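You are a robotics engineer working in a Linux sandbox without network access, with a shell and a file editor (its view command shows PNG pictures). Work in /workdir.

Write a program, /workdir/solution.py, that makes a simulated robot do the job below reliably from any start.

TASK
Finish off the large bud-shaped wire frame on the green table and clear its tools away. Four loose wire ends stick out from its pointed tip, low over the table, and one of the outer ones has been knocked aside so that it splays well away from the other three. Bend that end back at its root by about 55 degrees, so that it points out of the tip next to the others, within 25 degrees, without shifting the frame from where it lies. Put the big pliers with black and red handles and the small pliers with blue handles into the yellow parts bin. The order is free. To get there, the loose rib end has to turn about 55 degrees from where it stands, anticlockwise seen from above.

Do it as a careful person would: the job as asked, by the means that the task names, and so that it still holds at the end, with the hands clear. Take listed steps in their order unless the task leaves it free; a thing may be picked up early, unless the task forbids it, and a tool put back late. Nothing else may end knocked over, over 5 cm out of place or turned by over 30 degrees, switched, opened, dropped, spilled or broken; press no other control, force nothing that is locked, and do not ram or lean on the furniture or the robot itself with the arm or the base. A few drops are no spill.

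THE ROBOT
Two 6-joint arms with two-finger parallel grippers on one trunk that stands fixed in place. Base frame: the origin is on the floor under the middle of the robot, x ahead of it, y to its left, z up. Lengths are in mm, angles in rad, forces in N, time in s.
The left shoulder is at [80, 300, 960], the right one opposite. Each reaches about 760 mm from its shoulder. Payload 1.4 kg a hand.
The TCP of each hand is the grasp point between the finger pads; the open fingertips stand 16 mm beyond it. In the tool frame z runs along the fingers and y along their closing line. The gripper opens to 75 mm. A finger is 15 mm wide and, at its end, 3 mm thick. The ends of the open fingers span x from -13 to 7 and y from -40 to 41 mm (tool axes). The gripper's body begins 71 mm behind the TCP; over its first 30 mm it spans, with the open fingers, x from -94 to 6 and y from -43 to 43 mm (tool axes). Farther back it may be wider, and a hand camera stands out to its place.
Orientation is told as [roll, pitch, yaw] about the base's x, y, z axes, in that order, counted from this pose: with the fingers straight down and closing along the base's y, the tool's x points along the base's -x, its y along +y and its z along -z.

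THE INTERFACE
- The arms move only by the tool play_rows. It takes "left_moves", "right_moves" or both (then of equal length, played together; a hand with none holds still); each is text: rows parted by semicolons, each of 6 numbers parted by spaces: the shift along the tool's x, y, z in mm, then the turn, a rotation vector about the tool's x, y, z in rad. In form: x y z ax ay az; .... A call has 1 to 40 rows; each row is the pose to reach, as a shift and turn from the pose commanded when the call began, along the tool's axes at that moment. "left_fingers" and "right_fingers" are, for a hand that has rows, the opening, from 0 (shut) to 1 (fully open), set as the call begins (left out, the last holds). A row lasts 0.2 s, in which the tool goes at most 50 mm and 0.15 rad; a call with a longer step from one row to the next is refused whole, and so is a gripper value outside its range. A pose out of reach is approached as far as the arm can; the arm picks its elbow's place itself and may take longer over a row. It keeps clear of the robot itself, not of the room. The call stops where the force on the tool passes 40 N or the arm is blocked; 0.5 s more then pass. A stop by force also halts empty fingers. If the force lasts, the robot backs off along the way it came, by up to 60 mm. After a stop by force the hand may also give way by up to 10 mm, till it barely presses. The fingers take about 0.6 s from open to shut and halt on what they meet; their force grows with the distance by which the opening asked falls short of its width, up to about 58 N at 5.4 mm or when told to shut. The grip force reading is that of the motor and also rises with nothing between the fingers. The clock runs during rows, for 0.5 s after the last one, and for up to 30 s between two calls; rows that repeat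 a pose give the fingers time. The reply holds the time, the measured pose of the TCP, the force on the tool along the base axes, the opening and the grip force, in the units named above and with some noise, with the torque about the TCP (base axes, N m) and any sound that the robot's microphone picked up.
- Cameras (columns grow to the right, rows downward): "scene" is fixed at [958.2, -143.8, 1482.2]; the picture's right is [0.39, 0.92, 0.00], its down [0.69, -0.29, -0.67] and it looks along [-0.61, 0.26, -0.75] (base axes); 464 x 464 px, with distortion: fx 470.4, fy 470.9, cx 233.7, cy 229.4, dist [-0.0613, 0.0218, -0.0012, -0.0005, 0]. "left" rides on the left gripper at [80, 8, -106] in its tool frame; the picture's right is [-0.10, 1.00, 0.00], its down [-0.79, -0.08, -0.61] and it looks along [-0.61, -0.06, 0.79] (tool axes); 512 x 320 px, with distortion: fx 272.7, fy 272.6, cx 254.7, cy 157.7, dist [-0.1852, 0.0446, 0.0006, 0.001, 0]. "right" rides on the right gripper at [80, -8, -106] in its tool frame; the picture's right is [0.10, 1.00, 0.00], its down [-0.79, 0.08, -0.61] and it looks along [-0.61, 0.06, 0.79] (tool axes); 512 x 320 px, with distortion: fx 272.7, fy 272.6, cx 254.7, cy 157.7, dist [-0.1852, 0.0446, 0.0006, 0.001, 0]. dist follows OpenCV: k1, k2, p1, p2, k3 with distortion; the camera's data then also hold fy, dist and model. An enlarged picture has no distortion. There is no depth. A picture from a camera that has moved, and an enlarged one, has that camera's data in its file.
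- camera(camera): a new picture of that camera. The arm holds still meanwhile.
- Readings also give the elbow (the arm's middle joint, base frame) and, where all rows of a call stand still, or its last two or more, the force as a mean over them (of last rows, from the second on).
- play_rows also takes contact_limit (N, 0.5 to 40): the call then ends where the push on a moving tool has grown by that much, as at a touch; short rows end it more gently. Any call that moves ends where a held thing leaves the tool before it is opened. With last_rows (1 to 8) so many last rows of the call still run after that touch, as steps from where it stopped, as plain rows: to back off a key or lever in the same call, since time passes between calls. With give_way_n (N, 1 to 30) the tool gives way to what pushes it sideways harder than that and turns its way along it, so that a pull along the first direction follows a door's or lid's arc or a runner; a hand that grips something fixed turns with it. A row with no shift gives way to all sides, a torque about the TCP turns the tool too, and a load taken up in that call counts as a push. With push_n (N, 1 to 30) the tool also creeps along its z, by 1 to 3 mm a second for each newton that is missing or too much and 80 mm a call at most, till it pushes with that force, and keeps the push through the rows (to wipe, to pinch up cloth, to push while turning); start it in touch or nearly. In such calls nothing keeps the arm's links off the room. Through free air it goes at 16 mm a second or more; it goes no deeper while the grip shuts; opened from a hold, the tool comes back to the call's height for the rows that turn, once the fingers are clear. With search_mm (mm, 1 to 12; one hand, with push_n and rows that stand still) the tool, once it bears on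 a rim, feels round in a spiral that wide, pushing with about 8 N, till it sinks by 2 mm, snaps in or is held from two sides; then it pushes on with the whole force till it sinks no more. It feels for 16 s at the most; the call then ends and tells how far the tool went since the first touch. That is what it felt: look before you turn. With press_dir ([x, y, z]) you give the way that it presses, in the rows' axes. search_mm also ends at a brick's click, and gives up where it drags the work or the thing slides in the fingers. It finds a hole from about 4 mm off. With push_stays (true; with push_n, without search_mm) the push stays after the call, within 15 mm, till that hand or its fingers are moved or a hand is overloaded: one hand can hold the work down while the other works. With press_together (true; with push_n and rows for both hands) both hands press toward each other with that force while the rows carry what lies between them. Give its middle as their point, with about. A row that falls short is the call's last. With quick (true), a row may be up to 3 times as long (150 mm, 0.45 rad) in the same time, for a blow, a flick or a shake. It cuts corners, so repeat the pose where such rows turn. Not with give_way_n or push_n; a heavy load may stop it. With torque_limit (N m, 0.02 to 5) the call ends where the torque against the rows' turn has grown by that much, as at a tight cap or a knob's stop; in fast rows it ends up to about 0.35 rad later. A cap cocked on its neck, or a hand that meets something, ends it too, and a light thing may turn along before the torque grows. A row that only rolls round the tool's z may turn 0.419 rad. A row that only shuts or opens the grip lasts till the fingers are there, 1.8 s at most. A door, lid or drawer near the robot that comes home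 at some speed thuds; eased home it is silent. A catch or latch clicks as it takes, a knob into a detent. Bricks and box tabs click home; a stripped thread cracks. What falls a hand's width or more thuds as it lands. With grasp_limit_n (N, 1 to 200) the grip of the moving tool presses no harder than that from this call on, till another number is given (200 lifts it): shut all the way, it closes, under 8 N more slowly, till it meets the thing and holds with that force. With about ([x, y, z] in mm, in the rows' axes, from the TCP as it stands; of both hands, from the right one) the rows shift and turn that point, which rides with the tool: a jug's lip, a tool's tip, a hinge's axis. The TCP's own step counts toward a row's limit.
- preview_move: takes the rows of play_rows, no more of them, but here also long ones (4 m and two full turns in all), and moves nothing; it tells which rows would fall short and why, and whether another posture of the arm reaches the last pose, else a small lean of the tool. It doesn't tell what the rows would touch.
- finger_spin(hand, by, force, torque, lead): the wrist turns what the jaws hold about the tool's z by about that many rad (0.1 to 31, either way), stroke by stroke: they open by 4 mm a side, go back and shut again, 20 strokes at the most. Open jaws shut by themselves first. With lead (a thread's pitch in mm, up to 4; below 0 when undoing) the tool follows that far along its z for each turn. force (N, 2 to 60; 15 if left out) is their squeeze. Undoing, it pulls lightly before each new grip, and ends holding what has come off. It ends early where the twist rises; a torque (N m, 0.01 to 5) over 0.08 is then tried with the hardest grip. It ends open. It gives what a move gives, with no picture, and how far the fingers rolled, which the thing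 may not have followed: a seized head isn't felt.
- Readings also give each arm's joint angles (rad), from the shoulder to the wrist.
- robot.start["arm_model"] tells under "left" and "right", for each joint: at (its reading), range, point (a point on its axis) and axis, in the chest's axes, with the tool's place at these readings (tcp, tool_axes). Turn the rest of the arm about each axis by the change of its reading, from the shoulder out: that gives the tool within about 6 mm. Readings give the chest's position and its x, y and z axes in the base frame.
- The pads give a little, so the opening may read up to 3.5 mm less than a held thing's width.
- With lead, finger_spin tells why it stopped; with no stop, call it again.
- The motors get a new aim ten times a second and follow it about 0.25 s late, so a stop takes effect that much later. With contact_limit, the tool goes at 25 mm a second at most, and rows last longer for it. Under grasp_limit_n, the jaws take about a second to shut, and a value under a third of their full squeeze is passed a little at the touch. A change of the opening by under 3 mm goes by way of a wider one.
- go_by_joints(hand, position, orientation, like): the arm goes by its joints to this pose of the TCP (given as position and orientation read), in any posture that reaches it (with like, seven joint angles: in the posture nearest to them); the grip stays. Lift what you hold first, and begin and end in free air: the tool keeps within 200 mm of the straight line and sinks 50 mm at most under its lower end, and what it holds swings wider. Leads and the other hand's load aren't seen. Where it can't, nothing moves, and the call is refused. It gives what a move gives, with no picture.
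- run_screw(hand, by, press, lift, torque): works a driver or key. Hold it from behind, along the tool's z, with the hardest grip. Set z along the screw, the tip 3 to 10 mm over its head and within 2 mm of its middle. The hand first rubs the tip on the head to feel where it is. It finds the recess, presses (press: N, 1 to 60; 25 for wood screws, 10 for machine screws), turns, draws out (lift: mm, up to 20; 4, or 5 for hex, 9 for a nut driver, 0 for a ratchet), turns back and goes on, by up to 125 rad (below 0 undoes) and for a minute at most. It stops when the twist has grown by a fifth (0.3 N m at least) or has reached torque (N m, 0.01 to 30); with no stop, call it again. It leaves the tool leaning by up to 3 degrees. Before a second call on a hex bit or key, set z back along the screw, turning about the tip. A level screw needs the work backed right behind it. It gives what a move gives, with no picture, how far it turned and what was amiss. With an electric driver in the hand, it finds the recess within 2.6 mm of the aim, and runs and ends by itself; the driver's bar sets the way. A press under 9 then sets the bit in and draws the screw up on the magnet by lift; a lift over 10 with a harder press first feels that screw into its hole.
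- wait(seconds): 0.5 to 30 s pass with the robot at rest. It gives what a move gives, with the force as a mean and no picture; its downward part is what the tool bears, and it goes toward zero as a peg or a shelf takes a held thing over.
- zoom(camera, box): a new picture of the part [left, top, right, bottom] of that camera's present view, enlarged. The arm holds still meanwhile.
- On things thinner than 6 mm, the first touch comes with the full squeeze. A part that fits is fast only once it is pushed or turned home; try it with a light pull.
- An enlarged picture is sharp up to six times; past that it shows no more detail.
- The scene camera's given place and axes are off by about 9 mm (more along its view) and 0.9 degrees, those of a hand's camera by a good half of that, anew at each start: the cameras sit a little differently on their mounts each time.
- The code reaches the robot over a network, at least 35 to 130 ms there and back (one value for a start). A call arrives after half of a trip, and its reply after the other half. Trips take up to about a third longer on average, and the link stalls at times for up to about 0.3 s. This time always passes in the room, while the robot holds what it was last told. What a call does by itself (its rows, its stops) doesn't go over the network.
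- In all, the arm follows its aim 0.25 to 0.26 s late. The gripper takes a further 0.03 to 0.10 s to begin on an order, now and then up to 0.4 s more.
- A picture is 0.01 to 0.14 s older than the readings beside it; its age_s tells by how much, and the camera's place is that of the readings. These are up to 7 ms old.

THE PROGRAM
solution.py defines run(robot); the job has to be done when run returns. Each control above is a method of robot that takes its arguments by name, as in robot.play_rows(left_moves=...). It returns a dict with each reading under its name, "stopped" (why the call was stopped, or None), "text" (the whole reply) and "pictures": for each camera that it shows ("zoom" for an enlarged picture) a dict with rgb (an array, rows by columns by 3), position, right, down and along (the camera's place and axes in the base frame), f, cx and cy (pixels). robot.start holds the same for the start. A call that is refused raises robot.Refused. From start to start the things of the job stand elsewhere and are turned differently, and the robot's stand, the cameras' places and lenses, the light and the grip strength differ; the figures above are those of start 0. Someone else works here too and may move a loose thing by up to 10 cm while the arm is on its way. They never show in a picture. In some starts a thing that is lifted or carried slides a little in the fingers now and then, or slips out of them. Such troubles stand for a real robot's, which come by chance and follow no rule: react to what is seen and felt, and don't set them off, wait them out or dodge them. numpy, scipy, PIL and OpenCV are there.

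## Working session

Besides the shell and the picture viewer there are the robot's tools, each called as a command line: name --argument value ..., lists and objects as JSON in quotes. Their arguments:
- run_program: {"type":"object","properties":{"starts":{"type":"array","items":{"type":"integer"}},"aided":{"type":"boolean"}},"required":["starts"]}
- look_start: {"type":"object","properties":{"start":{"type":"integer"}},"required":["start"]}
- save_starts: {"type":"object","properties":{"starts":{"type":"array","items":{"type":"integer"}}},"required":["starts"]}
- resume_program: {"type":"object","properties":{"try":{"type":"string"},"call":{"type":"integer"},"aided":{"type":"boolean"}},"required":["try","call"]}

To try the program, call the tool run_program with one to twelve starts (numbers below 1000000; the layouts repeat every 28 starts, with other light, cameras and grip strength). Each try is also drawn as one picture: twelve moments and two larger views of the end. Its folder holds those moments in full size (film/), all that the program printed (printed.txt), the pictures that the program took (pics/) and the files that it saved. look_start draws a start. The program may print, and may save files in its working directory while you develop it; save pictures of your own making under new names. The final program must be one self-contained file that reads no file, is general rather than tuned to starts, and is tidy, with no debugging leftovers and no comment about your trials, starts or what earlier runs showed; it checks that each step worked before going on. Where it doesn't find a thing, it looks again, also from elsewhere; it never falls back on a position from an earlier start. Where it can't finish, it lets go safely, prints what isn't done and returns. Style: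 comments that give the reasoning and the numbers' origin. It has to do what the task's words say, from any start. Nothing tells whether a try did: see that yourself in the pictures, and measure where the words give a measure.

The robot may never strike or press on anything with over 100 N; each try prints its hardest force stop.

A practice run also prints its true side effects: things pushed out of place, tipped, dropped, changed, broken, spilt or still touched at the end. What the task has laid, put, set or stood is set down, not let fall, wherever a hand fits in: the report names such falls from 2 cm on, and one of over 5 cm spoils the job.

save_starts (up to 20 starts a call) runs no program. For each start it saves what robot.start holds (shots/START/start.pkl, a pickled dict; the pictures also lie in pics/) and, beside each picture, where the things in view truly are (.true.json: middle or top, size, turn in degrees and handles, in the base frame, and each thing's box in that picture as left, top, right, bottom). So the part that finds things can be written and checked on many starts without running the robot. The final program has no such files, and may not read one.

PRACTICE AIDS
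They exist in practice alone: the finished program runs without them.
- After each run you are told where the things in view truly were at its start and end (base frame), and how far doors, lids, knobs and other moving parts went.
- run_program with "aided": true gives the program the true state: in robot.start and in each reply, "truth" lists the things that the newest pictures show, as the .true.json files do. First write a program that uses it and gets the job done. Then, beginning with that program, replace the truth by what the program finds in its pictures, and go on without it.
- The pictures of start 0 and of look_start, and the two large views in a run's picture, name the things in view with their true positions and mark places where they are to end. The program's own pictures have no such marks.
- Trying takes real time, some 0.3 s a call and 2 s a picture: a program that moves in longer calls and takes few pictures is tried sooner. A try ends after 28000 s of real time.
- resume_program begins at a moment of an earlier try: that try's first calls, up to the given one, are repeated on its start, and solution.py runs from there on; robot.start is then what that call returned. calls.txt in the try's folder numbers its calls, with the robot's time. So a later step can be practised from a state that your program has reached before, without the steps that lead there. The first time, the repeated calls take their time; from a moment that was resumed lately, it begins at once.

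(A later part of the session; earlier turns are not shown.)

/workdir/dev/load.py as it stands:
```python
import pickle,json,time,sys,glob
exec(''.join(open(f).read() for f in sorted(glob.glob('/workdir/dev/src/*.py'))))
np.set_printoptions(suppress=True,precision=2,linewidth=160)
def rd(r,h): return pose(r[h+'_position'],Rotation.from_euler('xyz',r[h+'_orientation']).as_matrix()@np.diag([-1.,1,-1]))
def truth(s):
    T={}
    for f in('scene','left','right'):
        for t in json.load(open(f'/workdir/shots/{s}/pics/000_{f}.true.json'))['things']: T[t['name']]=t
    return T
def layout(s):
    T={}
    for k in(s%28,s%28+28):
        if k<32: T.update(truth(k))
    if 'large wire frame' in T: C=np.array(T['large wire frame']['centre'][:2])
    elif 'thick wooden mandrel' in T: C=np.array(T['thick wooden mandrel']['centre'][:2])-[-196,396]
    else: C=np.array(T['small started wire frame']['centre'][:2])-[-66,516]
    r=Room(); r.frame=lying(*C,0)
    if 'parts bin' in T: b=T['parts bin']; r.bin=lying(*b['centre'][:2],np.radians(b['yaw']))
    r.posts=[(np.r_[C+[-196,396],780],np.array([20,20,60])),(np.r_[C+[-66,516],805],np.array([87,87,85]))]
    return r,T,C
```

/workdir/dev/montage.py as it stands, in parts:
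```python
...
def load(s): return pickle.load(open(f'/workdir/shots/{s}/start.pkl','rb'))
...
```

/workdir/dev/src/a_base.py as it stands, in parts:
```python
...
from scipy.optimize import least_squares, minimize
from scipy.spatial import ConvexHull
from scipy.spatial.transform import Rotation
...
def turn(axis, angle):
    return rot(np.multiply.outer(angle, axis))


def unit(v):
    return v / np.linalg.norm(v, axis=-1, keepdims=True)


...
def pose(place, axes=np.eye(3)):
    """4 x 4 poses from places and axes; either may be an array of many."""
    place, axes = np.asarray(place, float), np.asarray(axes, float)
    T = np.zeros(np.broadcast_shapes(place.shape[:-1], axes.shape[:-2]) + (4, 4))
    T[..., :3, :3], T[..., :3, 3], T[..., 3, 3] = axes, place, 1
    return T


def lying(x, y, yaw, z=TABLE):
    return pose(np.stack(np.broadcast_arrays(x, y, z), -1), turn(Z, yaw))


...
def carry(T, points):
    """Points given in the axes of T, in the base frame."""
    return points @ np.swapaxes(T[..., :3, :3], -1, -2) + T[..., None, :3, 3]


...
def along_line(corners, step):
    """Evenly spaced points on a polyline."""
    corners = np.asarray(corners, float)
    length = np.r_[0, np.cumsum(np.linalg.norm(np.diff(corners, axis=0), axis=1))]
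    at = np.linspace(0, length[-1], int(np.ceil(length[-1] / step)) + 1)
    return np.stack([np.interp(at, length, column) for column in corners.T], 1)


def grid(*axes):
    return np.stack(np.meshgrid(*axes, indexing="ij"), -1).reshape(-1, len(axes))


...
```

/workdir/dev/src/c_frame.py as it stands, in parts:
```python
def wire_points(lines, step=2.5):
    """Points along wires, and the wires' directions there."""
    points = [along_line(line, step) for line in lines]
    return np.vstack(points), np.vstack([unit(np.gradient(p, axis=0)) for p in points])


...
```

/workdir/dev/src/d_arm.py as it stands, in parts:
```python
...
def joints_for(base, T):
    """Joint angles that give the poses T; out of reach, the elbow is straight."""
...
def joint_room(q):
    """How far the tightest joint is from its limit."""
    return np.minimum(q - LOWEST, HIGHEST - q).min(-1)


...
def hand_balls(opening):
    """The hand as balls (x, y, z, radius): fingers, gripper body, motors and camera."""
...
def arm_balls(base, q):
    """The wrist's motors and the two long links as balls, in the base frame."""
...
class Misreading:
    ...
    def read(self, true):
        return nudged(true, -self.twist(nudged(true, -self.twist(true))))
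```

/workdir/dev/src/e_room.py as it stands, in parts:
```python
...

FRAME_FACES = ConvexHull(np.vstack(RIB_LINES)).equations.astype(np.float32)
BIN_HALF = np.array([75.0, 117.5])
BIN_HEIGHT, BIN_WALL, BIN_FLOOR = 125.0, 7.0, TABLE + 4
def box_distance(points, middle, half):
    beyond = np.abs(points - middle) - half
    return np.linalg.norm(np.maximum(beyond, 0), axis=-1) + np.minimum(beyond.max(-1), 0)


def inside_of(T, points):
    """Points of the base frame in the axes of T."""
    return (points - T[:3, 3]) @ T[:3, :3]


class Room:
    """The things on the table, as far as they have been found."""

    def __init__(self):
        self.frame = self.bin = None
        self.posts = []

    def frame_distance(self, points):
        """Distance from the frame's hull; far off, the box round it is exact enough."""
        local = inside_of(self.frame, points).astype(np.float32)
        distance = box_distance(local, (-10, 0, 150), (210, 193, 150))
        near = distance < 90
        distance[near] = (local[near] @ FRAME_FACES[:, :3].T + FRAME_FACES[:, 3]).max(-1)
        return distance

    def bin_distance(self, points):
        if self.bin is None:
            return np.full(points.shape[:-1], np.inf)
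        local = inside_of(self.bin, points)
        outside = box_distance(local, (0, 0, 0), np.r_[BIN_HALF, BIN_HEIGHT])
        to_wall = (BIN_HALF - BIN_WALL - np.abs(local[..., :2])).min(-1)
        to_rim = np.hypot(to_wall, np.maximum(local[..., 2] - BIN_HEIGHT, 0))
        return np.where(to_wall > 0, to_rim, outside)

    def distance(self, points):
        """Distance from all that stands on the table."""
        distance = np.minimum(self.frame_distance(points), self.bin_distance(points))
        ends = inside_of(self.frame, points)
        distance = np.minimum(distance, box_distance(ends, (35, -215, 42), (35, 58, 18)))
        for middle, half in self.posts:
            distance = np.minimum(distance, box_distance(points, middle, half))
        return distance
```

View /workdir/viz/a.png

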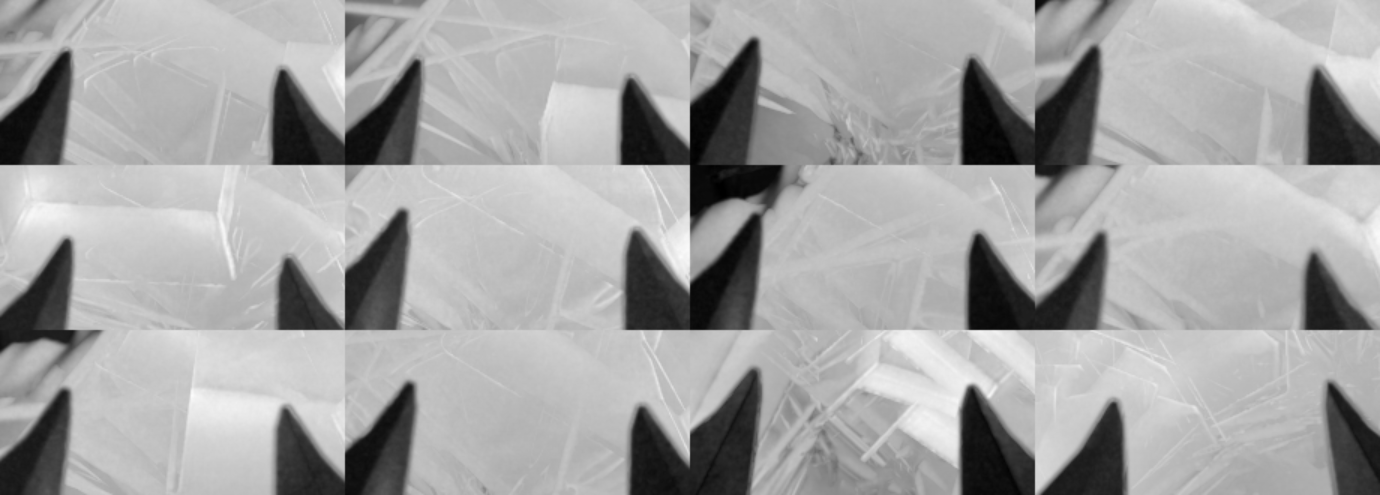

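```bash
cd /workdir/dev; python3 - <<'E'
s=open('load.py').read()
s=s.replace("    else: C=np.array(T['small started wire frame']['centre'][:2])-[-66,516]","    else: C=np.array({2:(706,134),7:(732,126),12:(684,84),15:(732,96),22:(648,150),23:(666,144),10:(683,34)}[s%28],float)")
open('load.py','w').write(s)
E
python3 t_lay.py
```

```text
0 [681.  84.] [(395, -140, -180), (385, 214, -71), (426, 388, -159)]
1 [736.  84.] [(418, -160, 1), (411, 172, -104), (505, 388, -165)]
2 [706. 134.] [(399, -89, 0), (413, 221, -84), (472, 410, 142)]
3 [688.  34.] [(402, -190, -180), (364, 62, 47), (425, 388, -89)]
4 [656. 136.] [(370, -88, -180), (318, 185, -86), (319, 415, 83)]
5 [680.  34.] [(394, -190, -180), (410, 141, -94), (403, 369, -98)]
6 [744.  84.] [(458, -140, -180), (385, 107, -99), (389, 392, 52)]
7 [732. 126.] [(420, -114, -180), (426, 145, -97), (385, 395, 88)]
8 [606. 111.] [(320, -113, -180), (299, 142, -90), (322, 445, -106)]
9 [656. 246.] [(415, -88, 119), (369, 302, -83), (481, 553, -24)]
10 [683.  34.] [(397, -190, -180), (400, 96, -112), (479, 296, 170)]
11 [706. 184.] [(420, -39, -180), (428, 262, -102), (404, 520, 120)]
12 [684.  84.] [(364, -142, -3), (353, 158, -78), (480, 360, -155)]
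13 [578.  84.] [(292, -140, -180), (277, 156, -100), (329, 348, -150)]
14 [687.  84.] [(401, -140, -180), (335, 115, 89), (383, 382, -157)]
15 [732.  96.] [(447, -140, -180), (375, 140, -80), (408, 408, -137)]
16 [606.  49.] [(320, -174, 180), (319, 85, 94), (315, 364, 100)]
17 [706.  60.] [(420, -163, -180), (405, 148, -81), (370, 375, 93)]
18 [685.  34.] [(399, -190, -180), (344, 138, -100), (374, 347, 161)]
19 [656. 110.] [(370, -114, -180), (321, 156, 79), (349, 410, 23)]
20 [656.  64.] [(408, -221, -89), (311, 52, 94), (369, 375, 12)]
21 [606. 131.] [(320, -93, -180), (291, 208, -106), (476, 375, 178)]
22 [648. 150.] [(370, -80, -180), (381, 218, -92), (464, 425, -142)]
23 [666. 144.] [(370, -87, -180), (332, 183, -102), (378, 396, -1)]
24 [742.  34.] [(456, -190, -180), (459, 153, -106), (400, 420, -151)]
25 [606.  60.] [(320, -164, -180), (280, 185, -94), (412, 323, 163)]
26 [724.  84.] [(438, -140, -180), (425, 113, -91), (422, 469, -126)]
27 [638. 134.] [(352, -90, -180), (355, 196, -112), (373, 463, -3)]
```

View /workdir/viz/a.png

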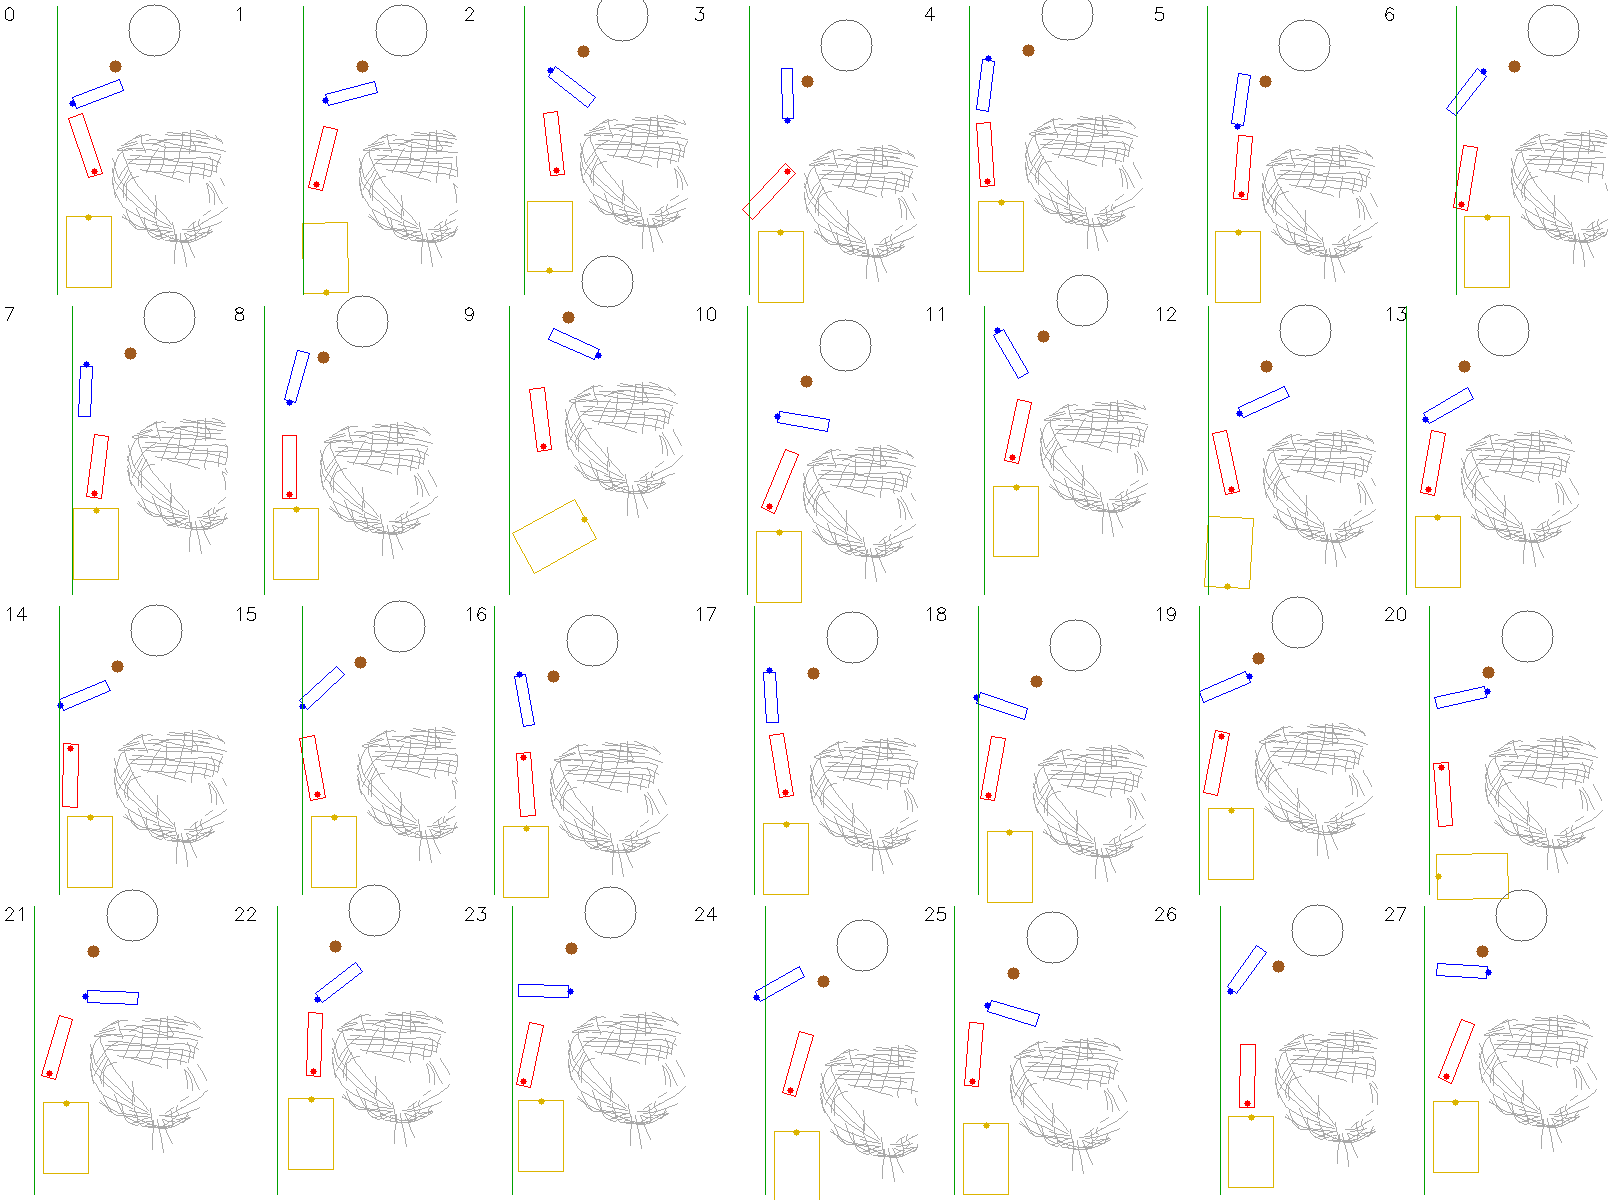

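```bash
cd /workdir/dev; cat > t_bend.py <<'E'
exec(open('/workdir/dev/load.py').read())
base=np.array([60,-300,960.]); rng=np.random.default_rng(0)
def gaps(room,T,op):
    q=joints_for(base,T); H=hand_balls(op); P=carry(T,H[:,:3]); d=np.minimum(room.distance(P),P[...,2]-TABLE)-H[:,3]
    A,r=arm_balls(base,q); da=(np.minimum(room.distance(A),A[...,2]-TABLE)-r).min(-1)
    tip=H[:,2]>-10
    return joint_room(q),d[...,tip].min(-1),np.minimum(d[...,~tip].min(-1),da)
def tool(az,tilt,roll): return turn(Z,az)@turn(Y,np.pi-tilt)@turn(Z,roll)
W=along_line(SPLAYED_END,1.0)
for S_ in (55,):
  for s in (0,1,4,6,7,9,11,13,15,20,24):
    room,T,C=layout(s); N=60000
    az,ti,ro=rng.uniform(-.5,2.2,N),rng.uniform(0,1.5,N),rng.uniform(-np.pi,np.pi,N)
    R=tool(az,ti,ro); c=W[S_]; way=unit(W[S_+8]-W[S_-8]); push=unit(np.cross(HINGE,c-ROOT))
    ok=(np.abs(R[:,:,1]@way)<0.3)&(np.abs(R[:,:,1]@push)>0.6)&(np.abs(R[:,:,2]@way)<0.85)
    R,az,ti,ro=R[ok],az[ok],ti[ok],ro[ok]; k=rng.uniform(0.3,1,len(R))
    sg=np.sign(R[:,:,1]@push); op=24
    out=[]
    for th,back in((0,45),(0,0),(.35,0),(.7,0),(1.05,0)):
        cc=carry(room.frame,(ROOT+turn(HINGE,th)@(c-ROOT))[None])[0]; Rt=turn(HINGE,k*th)@R
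        loc=np.c_[np.full(len(R),-3),-sg*(op/2-7 if th==0 else op/2-1),np.full(len(R),6+back)]
        out.append(gaps(room,pose(cc-np.einsum('nij,nj->ni',Rt,loc),Rt),op))
    j,ft,bd=np.array(out).min(0); sc=np.where(j>0.1,np.minimum(2*ft,bd),-99); i=np.argsort(-sc)[:2]
    for n in i: print(s,'j %.2f tip %.0f body %.0f'%(j[n],ft[n],bd[n]),np.degrees([az[n],ti[n],ro[n]]).round(),'k %.1f'%k[n],'y.push %.2f z.way %.2f'%(R[n,:,1]@push,R[n,:,2]@way),np.array(out)[:,2,n].round(),(sc>8).sum())
E
time python3 t_bend.py
```

```text
bash:  2262 Killed                     python3 t_bend.py

real	0m4.297s
user	0m1.245s
sys	0m3.748s
```

```bash
cd /workdir/dev; python3 - <<'E'
s=open('src/e_room.py').read()
a=s.index('    def frame_distance'); b=s.index('    def bin_distance')
s=s[:a]+'''    def frame_distance(self, points):
        cells = (inside_of(self.frame, points) - FIELD_CORNER) / FIELD_STEP
        return ndimage.map_coordinates(self.field, np.moveaxis(cells, -1, 0), order=1,
                                       mode="nearest")

'''+s[b:]
s=s.replace('''FRAME_FACES = ConvexHull(np.vstack(RIB_LINES)).equations.astype(np.float32)
''','''FIELD_CORNER, FIELD_STEP = np.array([-300.0, -354.0, 0.0]), 6.0
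''')
s=s.replace('''        ends = inside_of(self.frame, points)
        distance = np.minimum(distance, box_distance(ends, (35, -215, 42), (35, 58, 18)))
''','')
s=s.replace('''class Room:''','''def frame_field():
    """Distances from the frame's hull and its three neat ends, on a grid 80 mm wider than it."""
    faces = ConvexHull(np.vstack(RIB_LINES)).equations.astype(np.float32)
    ends = cKDTree(wire_points(NEAT_ENDS)[0])
    layers = []
    for x in range(101):
        points = FIELD_CORNER + FIELD_STEP * grid([x], range(106), range(65))
        hull = (points.astype(np.float32) @ faces[:, :3].T + faces[:, 3]).max(1)
        layers.append(np.minimum(hull, ends.query(points)[0] - 1).reshape(106, 65))
    return np.array(layers, np.float32)


class Room:''')
s=s.replace("        self.posts = []\n","        self.posts = []\n        self.field = frame_field()\n")
open('src/e_room.py','w').write(s)
s=open('src/a_base.py').read().replace('import ConvexHull','import ConvexHull, cKDTree'); open('src/a_base.py','w').write(s)
s=open('load.py').read().replace("def layout(s):","_ff=frame_field(); frame_field=lambda:_ff\ndef layout(s):"); open('load.py','w').write(s)
E
time python3 t_bend.py
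```

```text
0 j 0.29 tip 1 body -27 [ 9. 33. 23.] k 0.4 y.push -0.92 z.way -0.84 [-17. -27.  -1.  14.  21.] 0
0 j 0.13 tip 1 body -34 [12. 32. 18.] k 0.4 y.push -0.96 z.way -0.83 [-21. -34.  -9.   6.  13.] 0
1 j 0.31 tip 6 body -39 [-13.  86.  58.] k 0.6 y.push -0.63 z.way -0.85 [-24. -33. -39. -32. -37.] 0
1 j 0.42 tip 8 body -40 [-21.  82.  50.] k 0.7 y.push -0.64 z.way -0.80 [-38. -40. -40. -33. -36.] 0
4 j 0.10 tip 3 body 1 [41. 37. 58.] k 0.3 y.push -0.88 z.way -0.82 [ 9.  1. 13. 24. 10.] 0
4 j 0.33 tip 2 body -0 [44. 45. 74.] k 0.3 y.push -0.72 z.way -0.85 [ 4. -0.  8. 18.  5.] 0
6 j 0.53 tip 7 body -40 [-26.  80.  43.] k 0.5 y.push -0.64 z.way -0.77 [-38. -40. -40. -29. -39.] 0
6 j 0.50 tip 8 body -41 [-23.  85.  47.] k 0.3 y.push -0.66 z.way -0.77 [-32. -36. -41. -35. -41.] 0
7 j 0.64 tip 7 body -33 [-20.  72.  41.] k 0.3 y.push -0.64 z.way -0.85 [ -8. -12. -24. -29. -33.] 0
7 j 0.49 tip 7 body -38 [-25.  79.  45.] k 0.9 y.push -0.62 z.way -0.78 [-28. -38. -38. -33. -37.] 0
9 j 0.16 tip 7 body -29 [50. 64. 61.] k 0.3 y.push -0.78 z.way -0.84 [-21. -16. -29. -16. -13.] 0
9 j 0.22 tip 7 body -35 [-26.  81.  41.] k 0.7 y.push -0.65 z.way -0.76 [-13. -20. -30. -33. -35.] 0
11 j 0.41 tip 7 body -40 [-24.  78.  44.] k 0.6 y.push -0.63 z.way -0.79 [-30. -40. -40. -28. -40.] 0
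11 j 0.40 tip 8 body -41 [-16.  83.  49.] k 0.8 y.push -0.69 z.way -0.84 [-30. -33. -41. -34. -38.] 0
13 j 0.78 tip 3 body 6 [48. 40. 81.] k 0.3 y.push -0.69 z.way -0.79 [23.  8. 14. 16.  6.] 0
13 j 0.64 tip 5 body 5 [57. 36. 83.] k 0.3 y.push -0.77 z.way -0.72 [22.  6. 24. 11.  5.] 0
15 j 0.61 tip 7 body -36 [-20.  74.  43.] k 0.8 y.push -0.64 z.way -0.84 [-24. -30. -36. -36. -34.] 0
15 j 0.42 tip 9 body -36 [-16.  84.  54.] k 0.3 y.push -0.64 z.way -0.83 [-33. -31. -36. -33. -36.] 0
20 j 0.47 tip 3 body -14 [28. 36. 42.] k 0.3 y.push -0.92 z.way -0.85 [  5. -10. -14. -11. -14.] 0
20 j 0.21 tip 5 body -14 [48. 52. 84.] k 0.4 y.push -0.60 z.way -0.84 [-14.  -7. -14.  -9. -13.] 0
24 j 0.52 tip 7 body -38 [-19.  78.  37.] k 0.7 y.push -0.73 z.way -0.84 [-27. -37. -37. -32. -38.] 0
24 j 0.73 tip 6 body -39 [-22.  72.  42.] k 0.5 y.push -0.62 z.way -0.83 [-16. -22. -31. -32. -39.] 0
real	0m27.145s
user	0m26.280s
sys	0m1.689s
```

```bash
cd /workdir/dev; cat > t_bend2.py <<'E'
exec(open('/workdir/dev/t_bend.py').read().split('for S_')[0])
import matplotlib; matplotlib.use('Agg'); import matplotlib.pyplot as plt
fig,ax=plt.subplots(2,8,figsize=(16,6))
for n,s in enumerate((0,6,24,1,9,11,20,13)):
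    room,T,C=layout(s); N=150000
    az,ti,ro=rng.uniform(-.7,2.2,N),rng.uniform(0,1.6,N),rng.uniform(-np.pi,np.pi,N)
    R=tool(az,ti,ro); c=carry(room.frame,np.array([[-68,-168,62.]]))[0]
    P=pose(c-R@np.array([-3,0,12.]),R); k=joint_room(joints_for(base,P))>0.08
    P,az,ti,ro=P[k],az[k],ti[k],ro[k]
    j,ft,bd=np.hstack([gaps(room,P[i:i+3000],0) for i in range(0,len(P),3000)]); o=np.argsort(bd); o=o[bd[o]>0]
    ax[0,n].scatter(np.degrees(az[o]),np.degrees(ti[o]),c=bd[o],s=5,vmin=0,vmax=25,cmap='jet'); ax[0,n].set_title(str(s)); ax[0,n].axis([-40,120,0,90]); ax[0,n].grid()
    ax[1,n].scatter(np.degrees(az[o]),np.degrees(ro[o]),c=bd[o],s=5,vmin=0,vmax=25,cmap='jet'); ax[1,n].axis([-40,120,-180,180]); ax[1,n].grid()
    i=bd.argmax(); print(s,len(o),bd[i].round(),ft[i].round(),np.degrees([az[i],ti[i],ro[i]]).round(),joints_for(base,P[i]))
plt.tight_layout(); plt.savefig('/workdir/viz/a.png',dpi=90)
E
time python3 t_bend2.py
```

```text
Traceback (most recent call last):
  File "/workdir/dev/t_bend2.py", line 2, in <module>
    import matplotlib; matplotlib.use('Agg'); import matplotlib.pyplot as plt
    ^^^^^^^^^^^^^^^^^
ModuleNotFoundError: No module named 'matplotlib'

real	0m0.998s
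user	0m1.688s
sys	0m0.244s
```

View /workdir/viz/a.png

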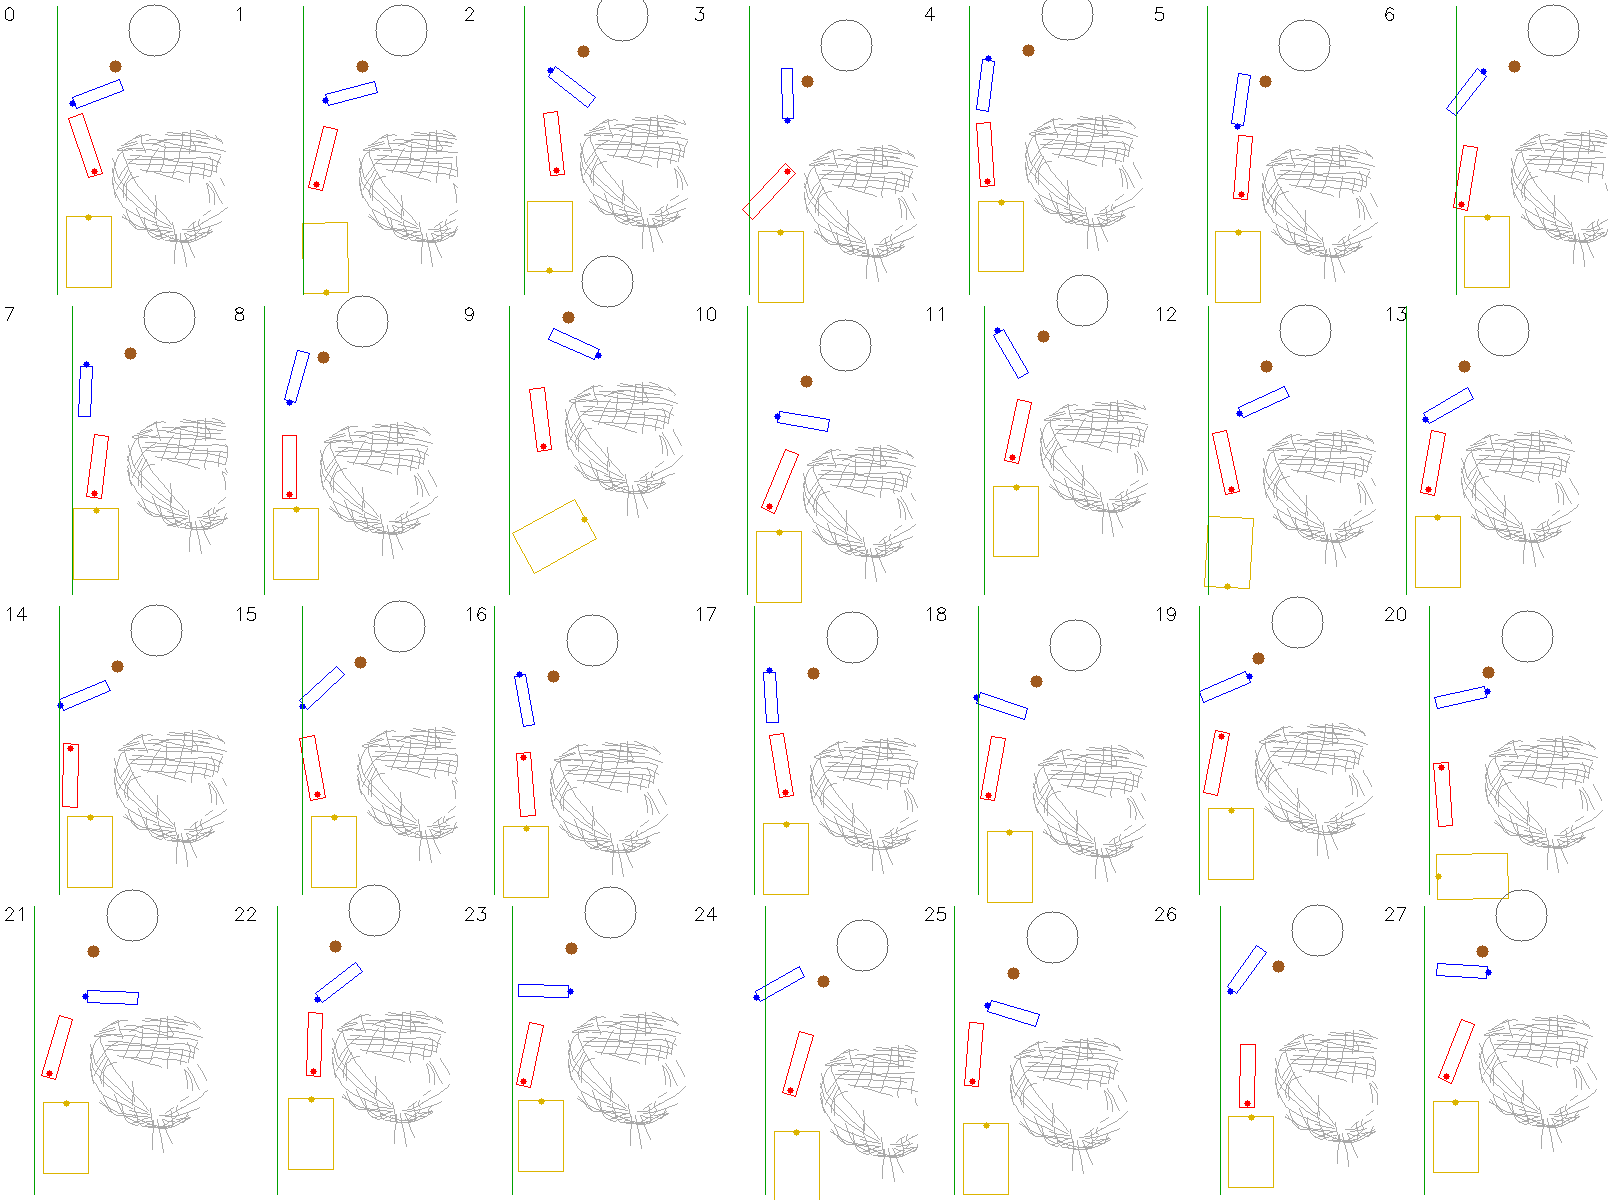

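```bash
cd /workdir/dev; rm ../viz/a.png; cat > t_bend2.py <<'E'
exec(open('/workdir/dev/t_bend.py').read().split('for S_')[0])
for n,s in enumerate((0,6,24,1,9,11,20,13)):
    room,T,C=layout(s); N=200000
    az,ti,ro=rng.uniform(-.7,2.2,N),rng.uniform(0,1.6,N),rng.uniform(-np.pi,np.pi,N)
    R=tool(az,ti,ro); c=carry(room.frame,np.array([[-68,-168,62.]]))[0]
    P=pose(c-R@np.array([-3,0,12.]),R); k=joint_room(joints_for(base,P))>0.08
    P,az,ti,ro=P[k],az[k],ti[k],ro[k]
    j,ft,bd=np.hstack([gaps(room,P[i:i+3000],0) for i in range(0,len(P),3000)])
    for _ in range(3):
        i=bd.argmax(); print(s,(bd>5).sum(),'body',bd[i].round(),'tip',ft[i].round(),np.degrees([az[i],ti[i],ro[i]]).round(),joints_for(base,P[i]))
        bd[np.abs(P[:,:3,:3]-P[i,:3,:3]).max((1,2))<0.5]=-99
E
time python3 t_bend2.py
```

```text
0 4201 body 33.0 tip 18.0 [ 65.  57. 125.] [0.11 1.18 1.23 0.06 0.8  1.44]
0 2289 body 32.0 tip 20.0 [ 83.  67. -55.] [ 0.13  1.12  1.26  0.24  1.1  -1.95]
0 1272 body 25.0 tip 15.0 [ 80.  53. 170.] [0.1  1.32 0.88 0.6  0.87 1.82]
6 1659 body 33.0 tip 20.0 [ 82.  68. -56.] [ 0.12  1.43  0.64  0.51  1.11 -1.94]
6 976 body 32.0 tip 17.0 [ 61.  56. 128.] [0.1  1.42 0.72 0.29 0.74 1.56]
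6 334 body 14.0 tip 15.0 [ 64.  66. -28.] [ 0.17  1.19  1.15 -0.12  0.84 -1.  ]
24 1764 body 32.0 tip 17.0 [ 61.  57. 127.] [0.01 1.41 0.75 0.33 0.81 1.46]
24 1002 body 31.0 tip 19.0 [ 78.  68. -57.] [ 0.04  1.32  0.87  0.41  1.12 -1.97]
24 363 body 23.0 tip 15.0 [ 69.  54. 167.] [0.01 1.49 0.55 0.62 0.85 1.94]
1 5115 body 35.0 tip 20.0 [ 78.  71. -69.] [ 0.12  1.27  1.08  0.02  1.11 -1.96]
1 4174 body 34.0 tip 19.0 [ 64.  62. 113.] [0.09 1.46 0.69 0.22 0.86 1.3 ]
1 2465 body 28.0 tip 15.0 [ 67.  52. 151.] [0.1  1.46 0.59 0.53 0.77 1.8 ]
9 1324 body 23.0 tip 20.0 [ 71.  47. 113.] [0.42 1.38 0.65 0.48 0.56 1.34]
9 562 body 19.0 tip 18.0 [ 96.  64. -34.] [ 0.42  1.43  0.57  0.58  1.03 -1.52]
9 238 body 14.0 tip 20.0 [37. 45. 71.] [0.54 1.1  1.17 0.08 0.07 1.17]
11 2570 body 33.0 tip 20.0 [ 84.  69. -65.] [ 0.29  1.3   1.    0.05  1.05 -1.84]
11 1473 body 33.0 tip 18.0 [ 67.  57. 126.] [0.28 1.39 0.79 0.19 0.7  1.6 ]
11 583 body 17.0 tip 16.0 [ 72.  66. -31.] [ 0.34  1.2   1.14 -0.14  0.82 -1.02]
20 1188 body 25.0 tip 21.0 [ 82.  49. 118.] [0.08 1.4  0.62 0.88 0.84 0.82]
20 310 body 20.0 tip 15.0 [ 90.  53. 173.] [0.05 1.48 0.54 1.05 0.92 1.53]
20 102 body 14.0 tip 18.0 [81. 47. 86.] [0.11 1.39 0.54 0.93 0.78 0.32]
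13 7074 body 33.0 tip 20.0 [ 82.  70. -63.] [ 0.15  0.86  1.98 -0.38  1.12 -1.95]
13 6039 body 33.0 tip 17.0 [ 64.  56. 126.] [ 0.14  0.89  1.9  -0.33  0.77  1.49]
13 3038 body 25.0 tip 19.0 [85. 54. 95.] [0.14 1.05 1.34 0.46 0.9  0.47]
real	0m26.893s
user	0m27.576s
sys	0m0.332s
```

```bash
cd /workdir/dev; cat > t_bend3.py <<'E'
exec(open('/workdir/dev/t_bend.py').read().split('for S_')[0])
for S_ in (62,):
  for s in (0,1,4,6,7,9,11,13,20,24):
    room,T,C=layout(s)
    c=W[S_]; way=unit(W[S_+8]-W[S_-8]); push=unit(np.cross(HINGE,c-ROOT))
    up=unit(np.cross(way,push)); B=np.array([np.cross(up,-way),up,-way]).T
    G=grid(np.radians(np.arange(-180,180,5)),np.radians(np.arange(-90,91,5)))
    R0=turn(way,G[:,0])@B@turn(Y,G[:,1]); line='%d: '%s
    for k in(0,.33,.66,1):
      out=[]; R=R0
      for th,back,op in((0,45,26),(0,0,26),(.35,0,2),(.7,0,2),(1.0,0,2)):
        cc=carry(room.frame,(ROOT+turn(HINGE,th)@(c-ROOT))[None])[0]; Rt=turn(HINGE,k*th)@R
        out.append(gaps(room,pose(cc-Rt@np.array([-3,0,7+back]),Rt),op))
      j,ft,bd=np.array(out).min(0); sc=np.where(j>0.1,np.minimum(2*ft,bd),-99); n=sc.argmax()
      line+='| k%.1f t%.0f b%.0f %s n%d '%(k,ft[n],bd[n],np.degrees(G[n]).round().astype(int),(sc>8).sum()) if sc[n]>-99 else '| - '
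    print(line)
E
time python3 t_bend3.py
```

```text
0: | k0.0 t6 b2 [35 45] n0 | k0.3 t3 b-8 [15 35] n0 | k0.7 t4 b-14 [25 15] n0 | k1.0 t6 b-21 [50  0] n0 
1: | k0.0 t6 b17 [-160  -50] n3 | k0.3 t5 b-4 [-160  -35] n0 | k0.7 t5 b-13 [-160  -25] n0 | k1.0 t-0 b-33 [-180   -5] n0 
4: | k0.0 t6 b8 [55 45] n2 | k0.3 t6 b-3 [65 35] n0 | k0.7 t5 b-12 [75 25] n0 | k1.0 t5 b-14 [35  5] n0 
6: | k0.0 t6 b-2 [-160  -50] n0 | k0.3 t5 b-14 [25 15] n0 | k0.7 t6 b-18 [60  0] n0 | k1.0 t7 b-36 [ 15 -25] n0 
7: | k0.0 t7 b15 [-160  -55] n4 | k0.3 t6 b-1 [-160  -40] n0 | k0.7 t5 b-15 [-160  -25] n0 | k1.0 t-0 b-35 [-180   -5] n0 
9: | k0.0 t6 b-16 [60  5] n0 | k0.3 t4 b-16 [85 10] n0 | k0.7 t4 b-15 [80 15] n0 | k1.0 t2 b-26 [85 15] n0 
11: | k0.0 t7 b14 [-160  -65] n4 | k0.3 t6 b-8 [-155  -40] n0 | k0.7 t5 b-15 [40  5] n0 | k1.0 t5 b-32 [ 45 -15] n0 
13: | k0.0 t6 b10 [50 50] n3 | k0.3 t6 b7 [50 45] n0 | k0.7 t6 b2 [60 40] n0 | k1.0 t4 b-10 [75 30] n0 
20: | k0.0 t4 b-11 [70 40] n0 | k0.3 t6 b-15 [70 10] n0 | k0.7 t6 b-15 [55 15] n0 | k1.0 t6 b-22 [50 10] n0 
24: | k0.0 t5 b-10 [15 30] n0 | k0.3 t5 b-14 [25 15] n0 | k0.7 t6 b-20 [60  0] n0 | k1.0 t5 b-35 [-155   -5] n0 
real	0m29.916s
user	0m29.121s
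sys	0m1.819s
```

```bash
cd /workdir/dev; cat > t_bend3.py <<'E'
exec(open('/workdir/dev/t_bend.py').read().split('for S_')[0])
S_=66
for s in (0,1,4,6,7,9,11,13,20,24):
    room,T,C=layout(s)
    c=W[S_]; way=unit(W[S_+8]-W[S_-8]); push=unit(np.cross(HINGE,c-ROOT))
    up=unit(np.cross(way,push)); B=np.array([np.cross(up,-way),up,-way]).T
    G=grid(np.radians(np.arange(-180,180,5)),np.radians(np.arange(-110,111,5)))
    R0=turn(way,G[:,0])@B@turn(Y,G[:,1]); line='%d: '%s
    for a,b,k in((0,0,1),(0,20,0),(0,20,1),(20,40,1),(20,57,1),(20,57,0)):
      out=[]; a,b=np.radians([a,b]); R=turn(HINGE,a)@R0
      for th,back,op in((a,45,22),(a,0,22),((a+b)/2,0,2),(b,0,2)):
        cc=carry(room.frame,(ROOT+turn(HINGE,th)@(c-ROOT))[None])[0]; Rt=turn(HINGE,k*(th-a))@R
        out.append(gaps(room,pose(cc-Rt@np.array([-3,0,7+back]),Rt),op))
      j,ft,bd=np.array(out).min(0); sc=np.where(j>0.1,np.minimum(2*ft,bd),-99); n=sc.argmax()
      line+='| t%.0f b%.0f %s n%d '%(ft[n],bd[n],np.degrees(G[n]).round().astype(int),(sc>8).sum()) if sc[n]>-99 else '| - '
    print(line)
E
time python3 t_bend3.py
```

```text
0: | t9 b16 [35 55] n6 | t9 b11 [45 50] n4 | t9 b-6 [30 40] n0 | t21 b-9 [145  10] n0 | t17 b-17 [110  20] n0 | t4 b-7 [15 35] n0 
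1: | t10 b19 [-165  -60] n12 | t9 b20 [-160  -50] n8 | t9 b-1 [-165  -45] n0 | t23 b-1 [95 15] n0 | t13 b-16 [170  15] n0 | t13 b3 [90 20] n0 
4: | t9 b17 [40 55] n12 | t9 b17 [40 55] n10 | t9 b1 [35 45] n0 | t18 b-5 [85 35] n0 | t10 b-12 [45  5] n0 | t2 b5 [25 40] n0 
6: | t10 b2 [-165  -60] n0 | t10 b2 [-165  -60] n0 | t8 b-16 [20 25] n0 | t21 b-9 [145  10] n0 | t14 b-22 [160  15] n0 | t16 b-7 [145  10] n0 
7: | t9 b21 [-160  -55] n7 | t9 b21 [-160  -55] n5 | t9 b-1 [-160  -40] n0 | t21 b-5 [100  15] n0 | t13 b-18 [170  15] n0 | t14 b-2 [95 20] n0 
9: | t9 b-1 [35 55] n0 | t9 b-3 [40 50] n0 | t9 b-13 [40 35] n0 | t19 b-10 [95 25] n0 | t18 b-16 [105  20] n0 | t10 b-13 [45 30] n0 
11: | t9 b16 [-160  -65] n4 | t9 b16 [-160  -65] n4 | t9 b-6 [-160  -50] n0 | t21 b-9 [145  10] n0 | t15 b-23 [155  20] n0 | t16 b-2 [-165  -50] n0 
13: | t9 b17 [40 55] n23 | t9 b17 [40 55] n18 | t9 b11 [55 50] n3 | t23 b17 [65 40] n4 | t16 b3 [80 35] n0 | t11 b18 [65 40] n10 
20: | t9 b13 [50 55] n2 | t9 b8 [55 50] n0 | t7 b-10 [70 40] n0 | t23 b-12 [70 20] n0 | t18 b-15 [90 20] n0 | t14 b-11 [95 20] n0 
24: | t9 b-5 [35 40] n0 | t9 b-7 [25 40] n0 | t8 b-16 [15 25] n0 | t21 b-9 [145  10] n0 | t14 b-21 [160  15] n0 | t16 b-7 [145  10] n0 
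real	0m42.620s
user	0m41.211s
sys	0m2.392s
```

```bash
cd /workdir/dev; cat > t_bend4.py <<'E'
exec(open('/workdir/dev/t_bend.py').read().split('for S_')[0])
F=np.array([(6,0,16),(-12,0,16),(6,3,16),(-12,3,16),(6,0,-45),(-70,0,-45),(6,3,-45),(-70,3,-45),(-12,24,-45)],float)
EQ=np.unique(ConvexHull(F).equations.round(4),axis=0).astype(np.float32)
TH=np.radians(np.arange(0,-26,-2.)); Wp=W[-1::-3][:12]
ARC=np.einsum('tij,pj->tpi',turn(HINGE,TH),Wp-ROOT)+ROOT
def fdist(T,side,op,pts):
    L=((pts.reshape(-1,3)[None]-T[:,None,:3,3])@T[:,:3,:3]).astype(np.float32); L[...,1]=L[...,1]*side[:,None]-op[:,None]/2
    return (L@EQ[:,:3].T+EQ[:,3]).max(-1).reshape((len(T),)+pts.shape[:-1])-1
N=1500000
az,ti,ro=rng.uniform(-.5,1.8,N),rng.uniform(0.3,1.5,N),rng.uniform(-np.pi,np.pi,N); R=tool(az,ti,ro)
side=rng.choice([-1,1],N); op=rng.choice([0,30,75.],N)
c=np.einsum('nij,nj->ni',turn(HINGE,-rng.uniform(.08,.3,N)),W[rng.integers(50,71,N)]-ROOT)+ROOT
loc=np.c_[rng.uniform(-8,2,N),side*(op/2+2),rng.uniform(-2,11,N)]
P=pose(c-np.einsum('nij,nj->ni',R,loc),R)
room,_,C=layout(13); room.bin=None; room.posts=[]; room.frame=lying(0,0,0,0)
k=(joint_room(joints_for(base,lying(620,84,0)@P))>0)
idx=np.nonzero(k)[0]; keep=[]; nps=[]
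for i in range(0,len(idx),20000):
    ii=idx[i:i+20000]
    ii=ii[(fdist(P[ii],side[ii],op[ii],Wp).min(1)>3.5)&(fdist(P[ii],-side[ii],op[ii],Wp).min(1)>3.5)]
    H=hand_balls(0)[::3]; d=room.distance(carry(P[ii],H[H[:,3]>5,:3]))-H[H[:,3]>5,3]; ii=ii[d.min(1)>5]
    d=fdist(P[ii],side[ii],op[ii],ARC).min(2); t=(d<0.5).argmax(1); ok=t>0; ii,t,d=ii[ok],t[ok],d[ok]; n=np.arange(len(t))
    slope=(d[n,t-1]-d[n,t])/(70*np.radians(2)); ok=slope>0.45; ii,slope=ii[ok],slope[ok]
    for e in np.r_[np.eye(3),-np.eye(3)]*4:
        ok=fdist(P[ii],side[ii],op[ii],ARC+e).min((1,2))<0.5; ii,slope=ii[ok],slope[ok]
    keep+=list(ii); nps+=list(slope)
keep=np.array(keep); nps=np.array(nps); print(len(keep))
pickle.dump((P[keep],side[keep],op[keep],nps,az[keep],ti[keep],ro[keep],c[keep]),open('cands.pkl','wb'))
E
time python3 t_bend4.py
cat > t_bend5.py <<'E'
exec(open('/workdir/dev/t_bend.py').read().split('for S_')[0])
P,side,op,nps,az,ti,ro,c=pickle.load(open('cands.pkl','rb'))
for s in (0,1,4,6,7,9,11,13,20,24):
    room,T,C=layout(s); line='%d: '%s
    for end in (35,68):
      res=np.zeros((3,len(P)))-99
      for o in(0,30,75):
        i=np.nonzero(op==o)[0]; out=[]
        for th in np.radians([0,end/2,end]):
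            Q=P[i].copy(); Q[:,:3,3]+=(c[i]-ROOT)@(turn(HINGE,th)-np.eye(3)).T; Q=room.frame@Q
            k=joint_room(joints_for(base,Q))>0.05; g=np.zeros((3,len(i)))-99
            if k.any(): g[:,k]=gaps(room,Q[k],o)
            out.append(g)
        res[:,i]=np.min(out,0)
      j,ft,bd=res; sc=np.minimum(2*ft,bd); n=sc.argmax()
      line+='| j%.2f t%.0f b%.0f %s op%d sd%d np%.2f n%d '%(j[n],ft[n],bd[n],np.degrees([az[n],ti[n],ro[n]]).round().astype(int),op[n],side[n],nps[n],(sc>8).sum())
    print(line)
E
time python3 t_bend5.py
```

```text
19911
0: | j0.14 t7 b12 [69 52 96] op30 sd1 np0.55 n32 | j0.31 t6 b10 [59 48 95] op0 sd-1 np0.45 n2 
1: | j0.38 t11 b19 [51 59 80] op30 sd1 np0.68 n734 | j0.09 t8 b15 [50 57 84] op30 sd1 np0.64 n273 
4: | j0.26 t9 b15 [74 53 92] op30 sd1 np0.54 n118 | j0.18 t9 b11 [ 70  46 100] op30 sd1 np0.45 n5 
6: | j0.14 t8 b8 [ 64  55 -71] op30 sd-1 np0.60 n1 | j0.08 t8 b8 [ 64  55 -71] op30 sd-1 np0.60 n1 
7: | j0.34 t11 b18 [47 53 77] op30 sd1 np0.55 n453 | j0.06 t7 b13 [44 54 62] op30 sd1 np0.59 n134 
9: | j0.62 t10 b2 [35 39 75] op30 sd1 np0.60 n0 | j0.23 t7 b-4 [ 86  50 -43] op30 sd-1 np0.66 n0 
11: | j0.10 t10 b14 [ 62  53 -84] op30 sd-1 np0.49 n22 | j0.08 t6 b11 [ 72  49 -69] op30 sd-1 np0.50 n12 
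13: | j0.67 t9 b15 [74 53 92] op30 sd1 np0.54 n186 | j0.59 t10 b12 [ 84  47 114] op30 sd1 np0.50 n19 
20: | j0.16 t10 b11 [ 78  41 107] op30 sd1 np0.47 n4 | j0.43 t6 b1 [60 35 97] op30 sd1 np0.57 n0 
24: | j0.13 t4 b9 [ 58  60 -76] op0 sd1 np0.89 n0 | j0.09 t4 b9 [ 58  60 -76] op0 sd1 np0.89 n0 
real	0m6.742s
user	0m6.526s
sys	0m1.207s

real	0m53.816s
user	0m50.741s
sys	0m3.902s
```

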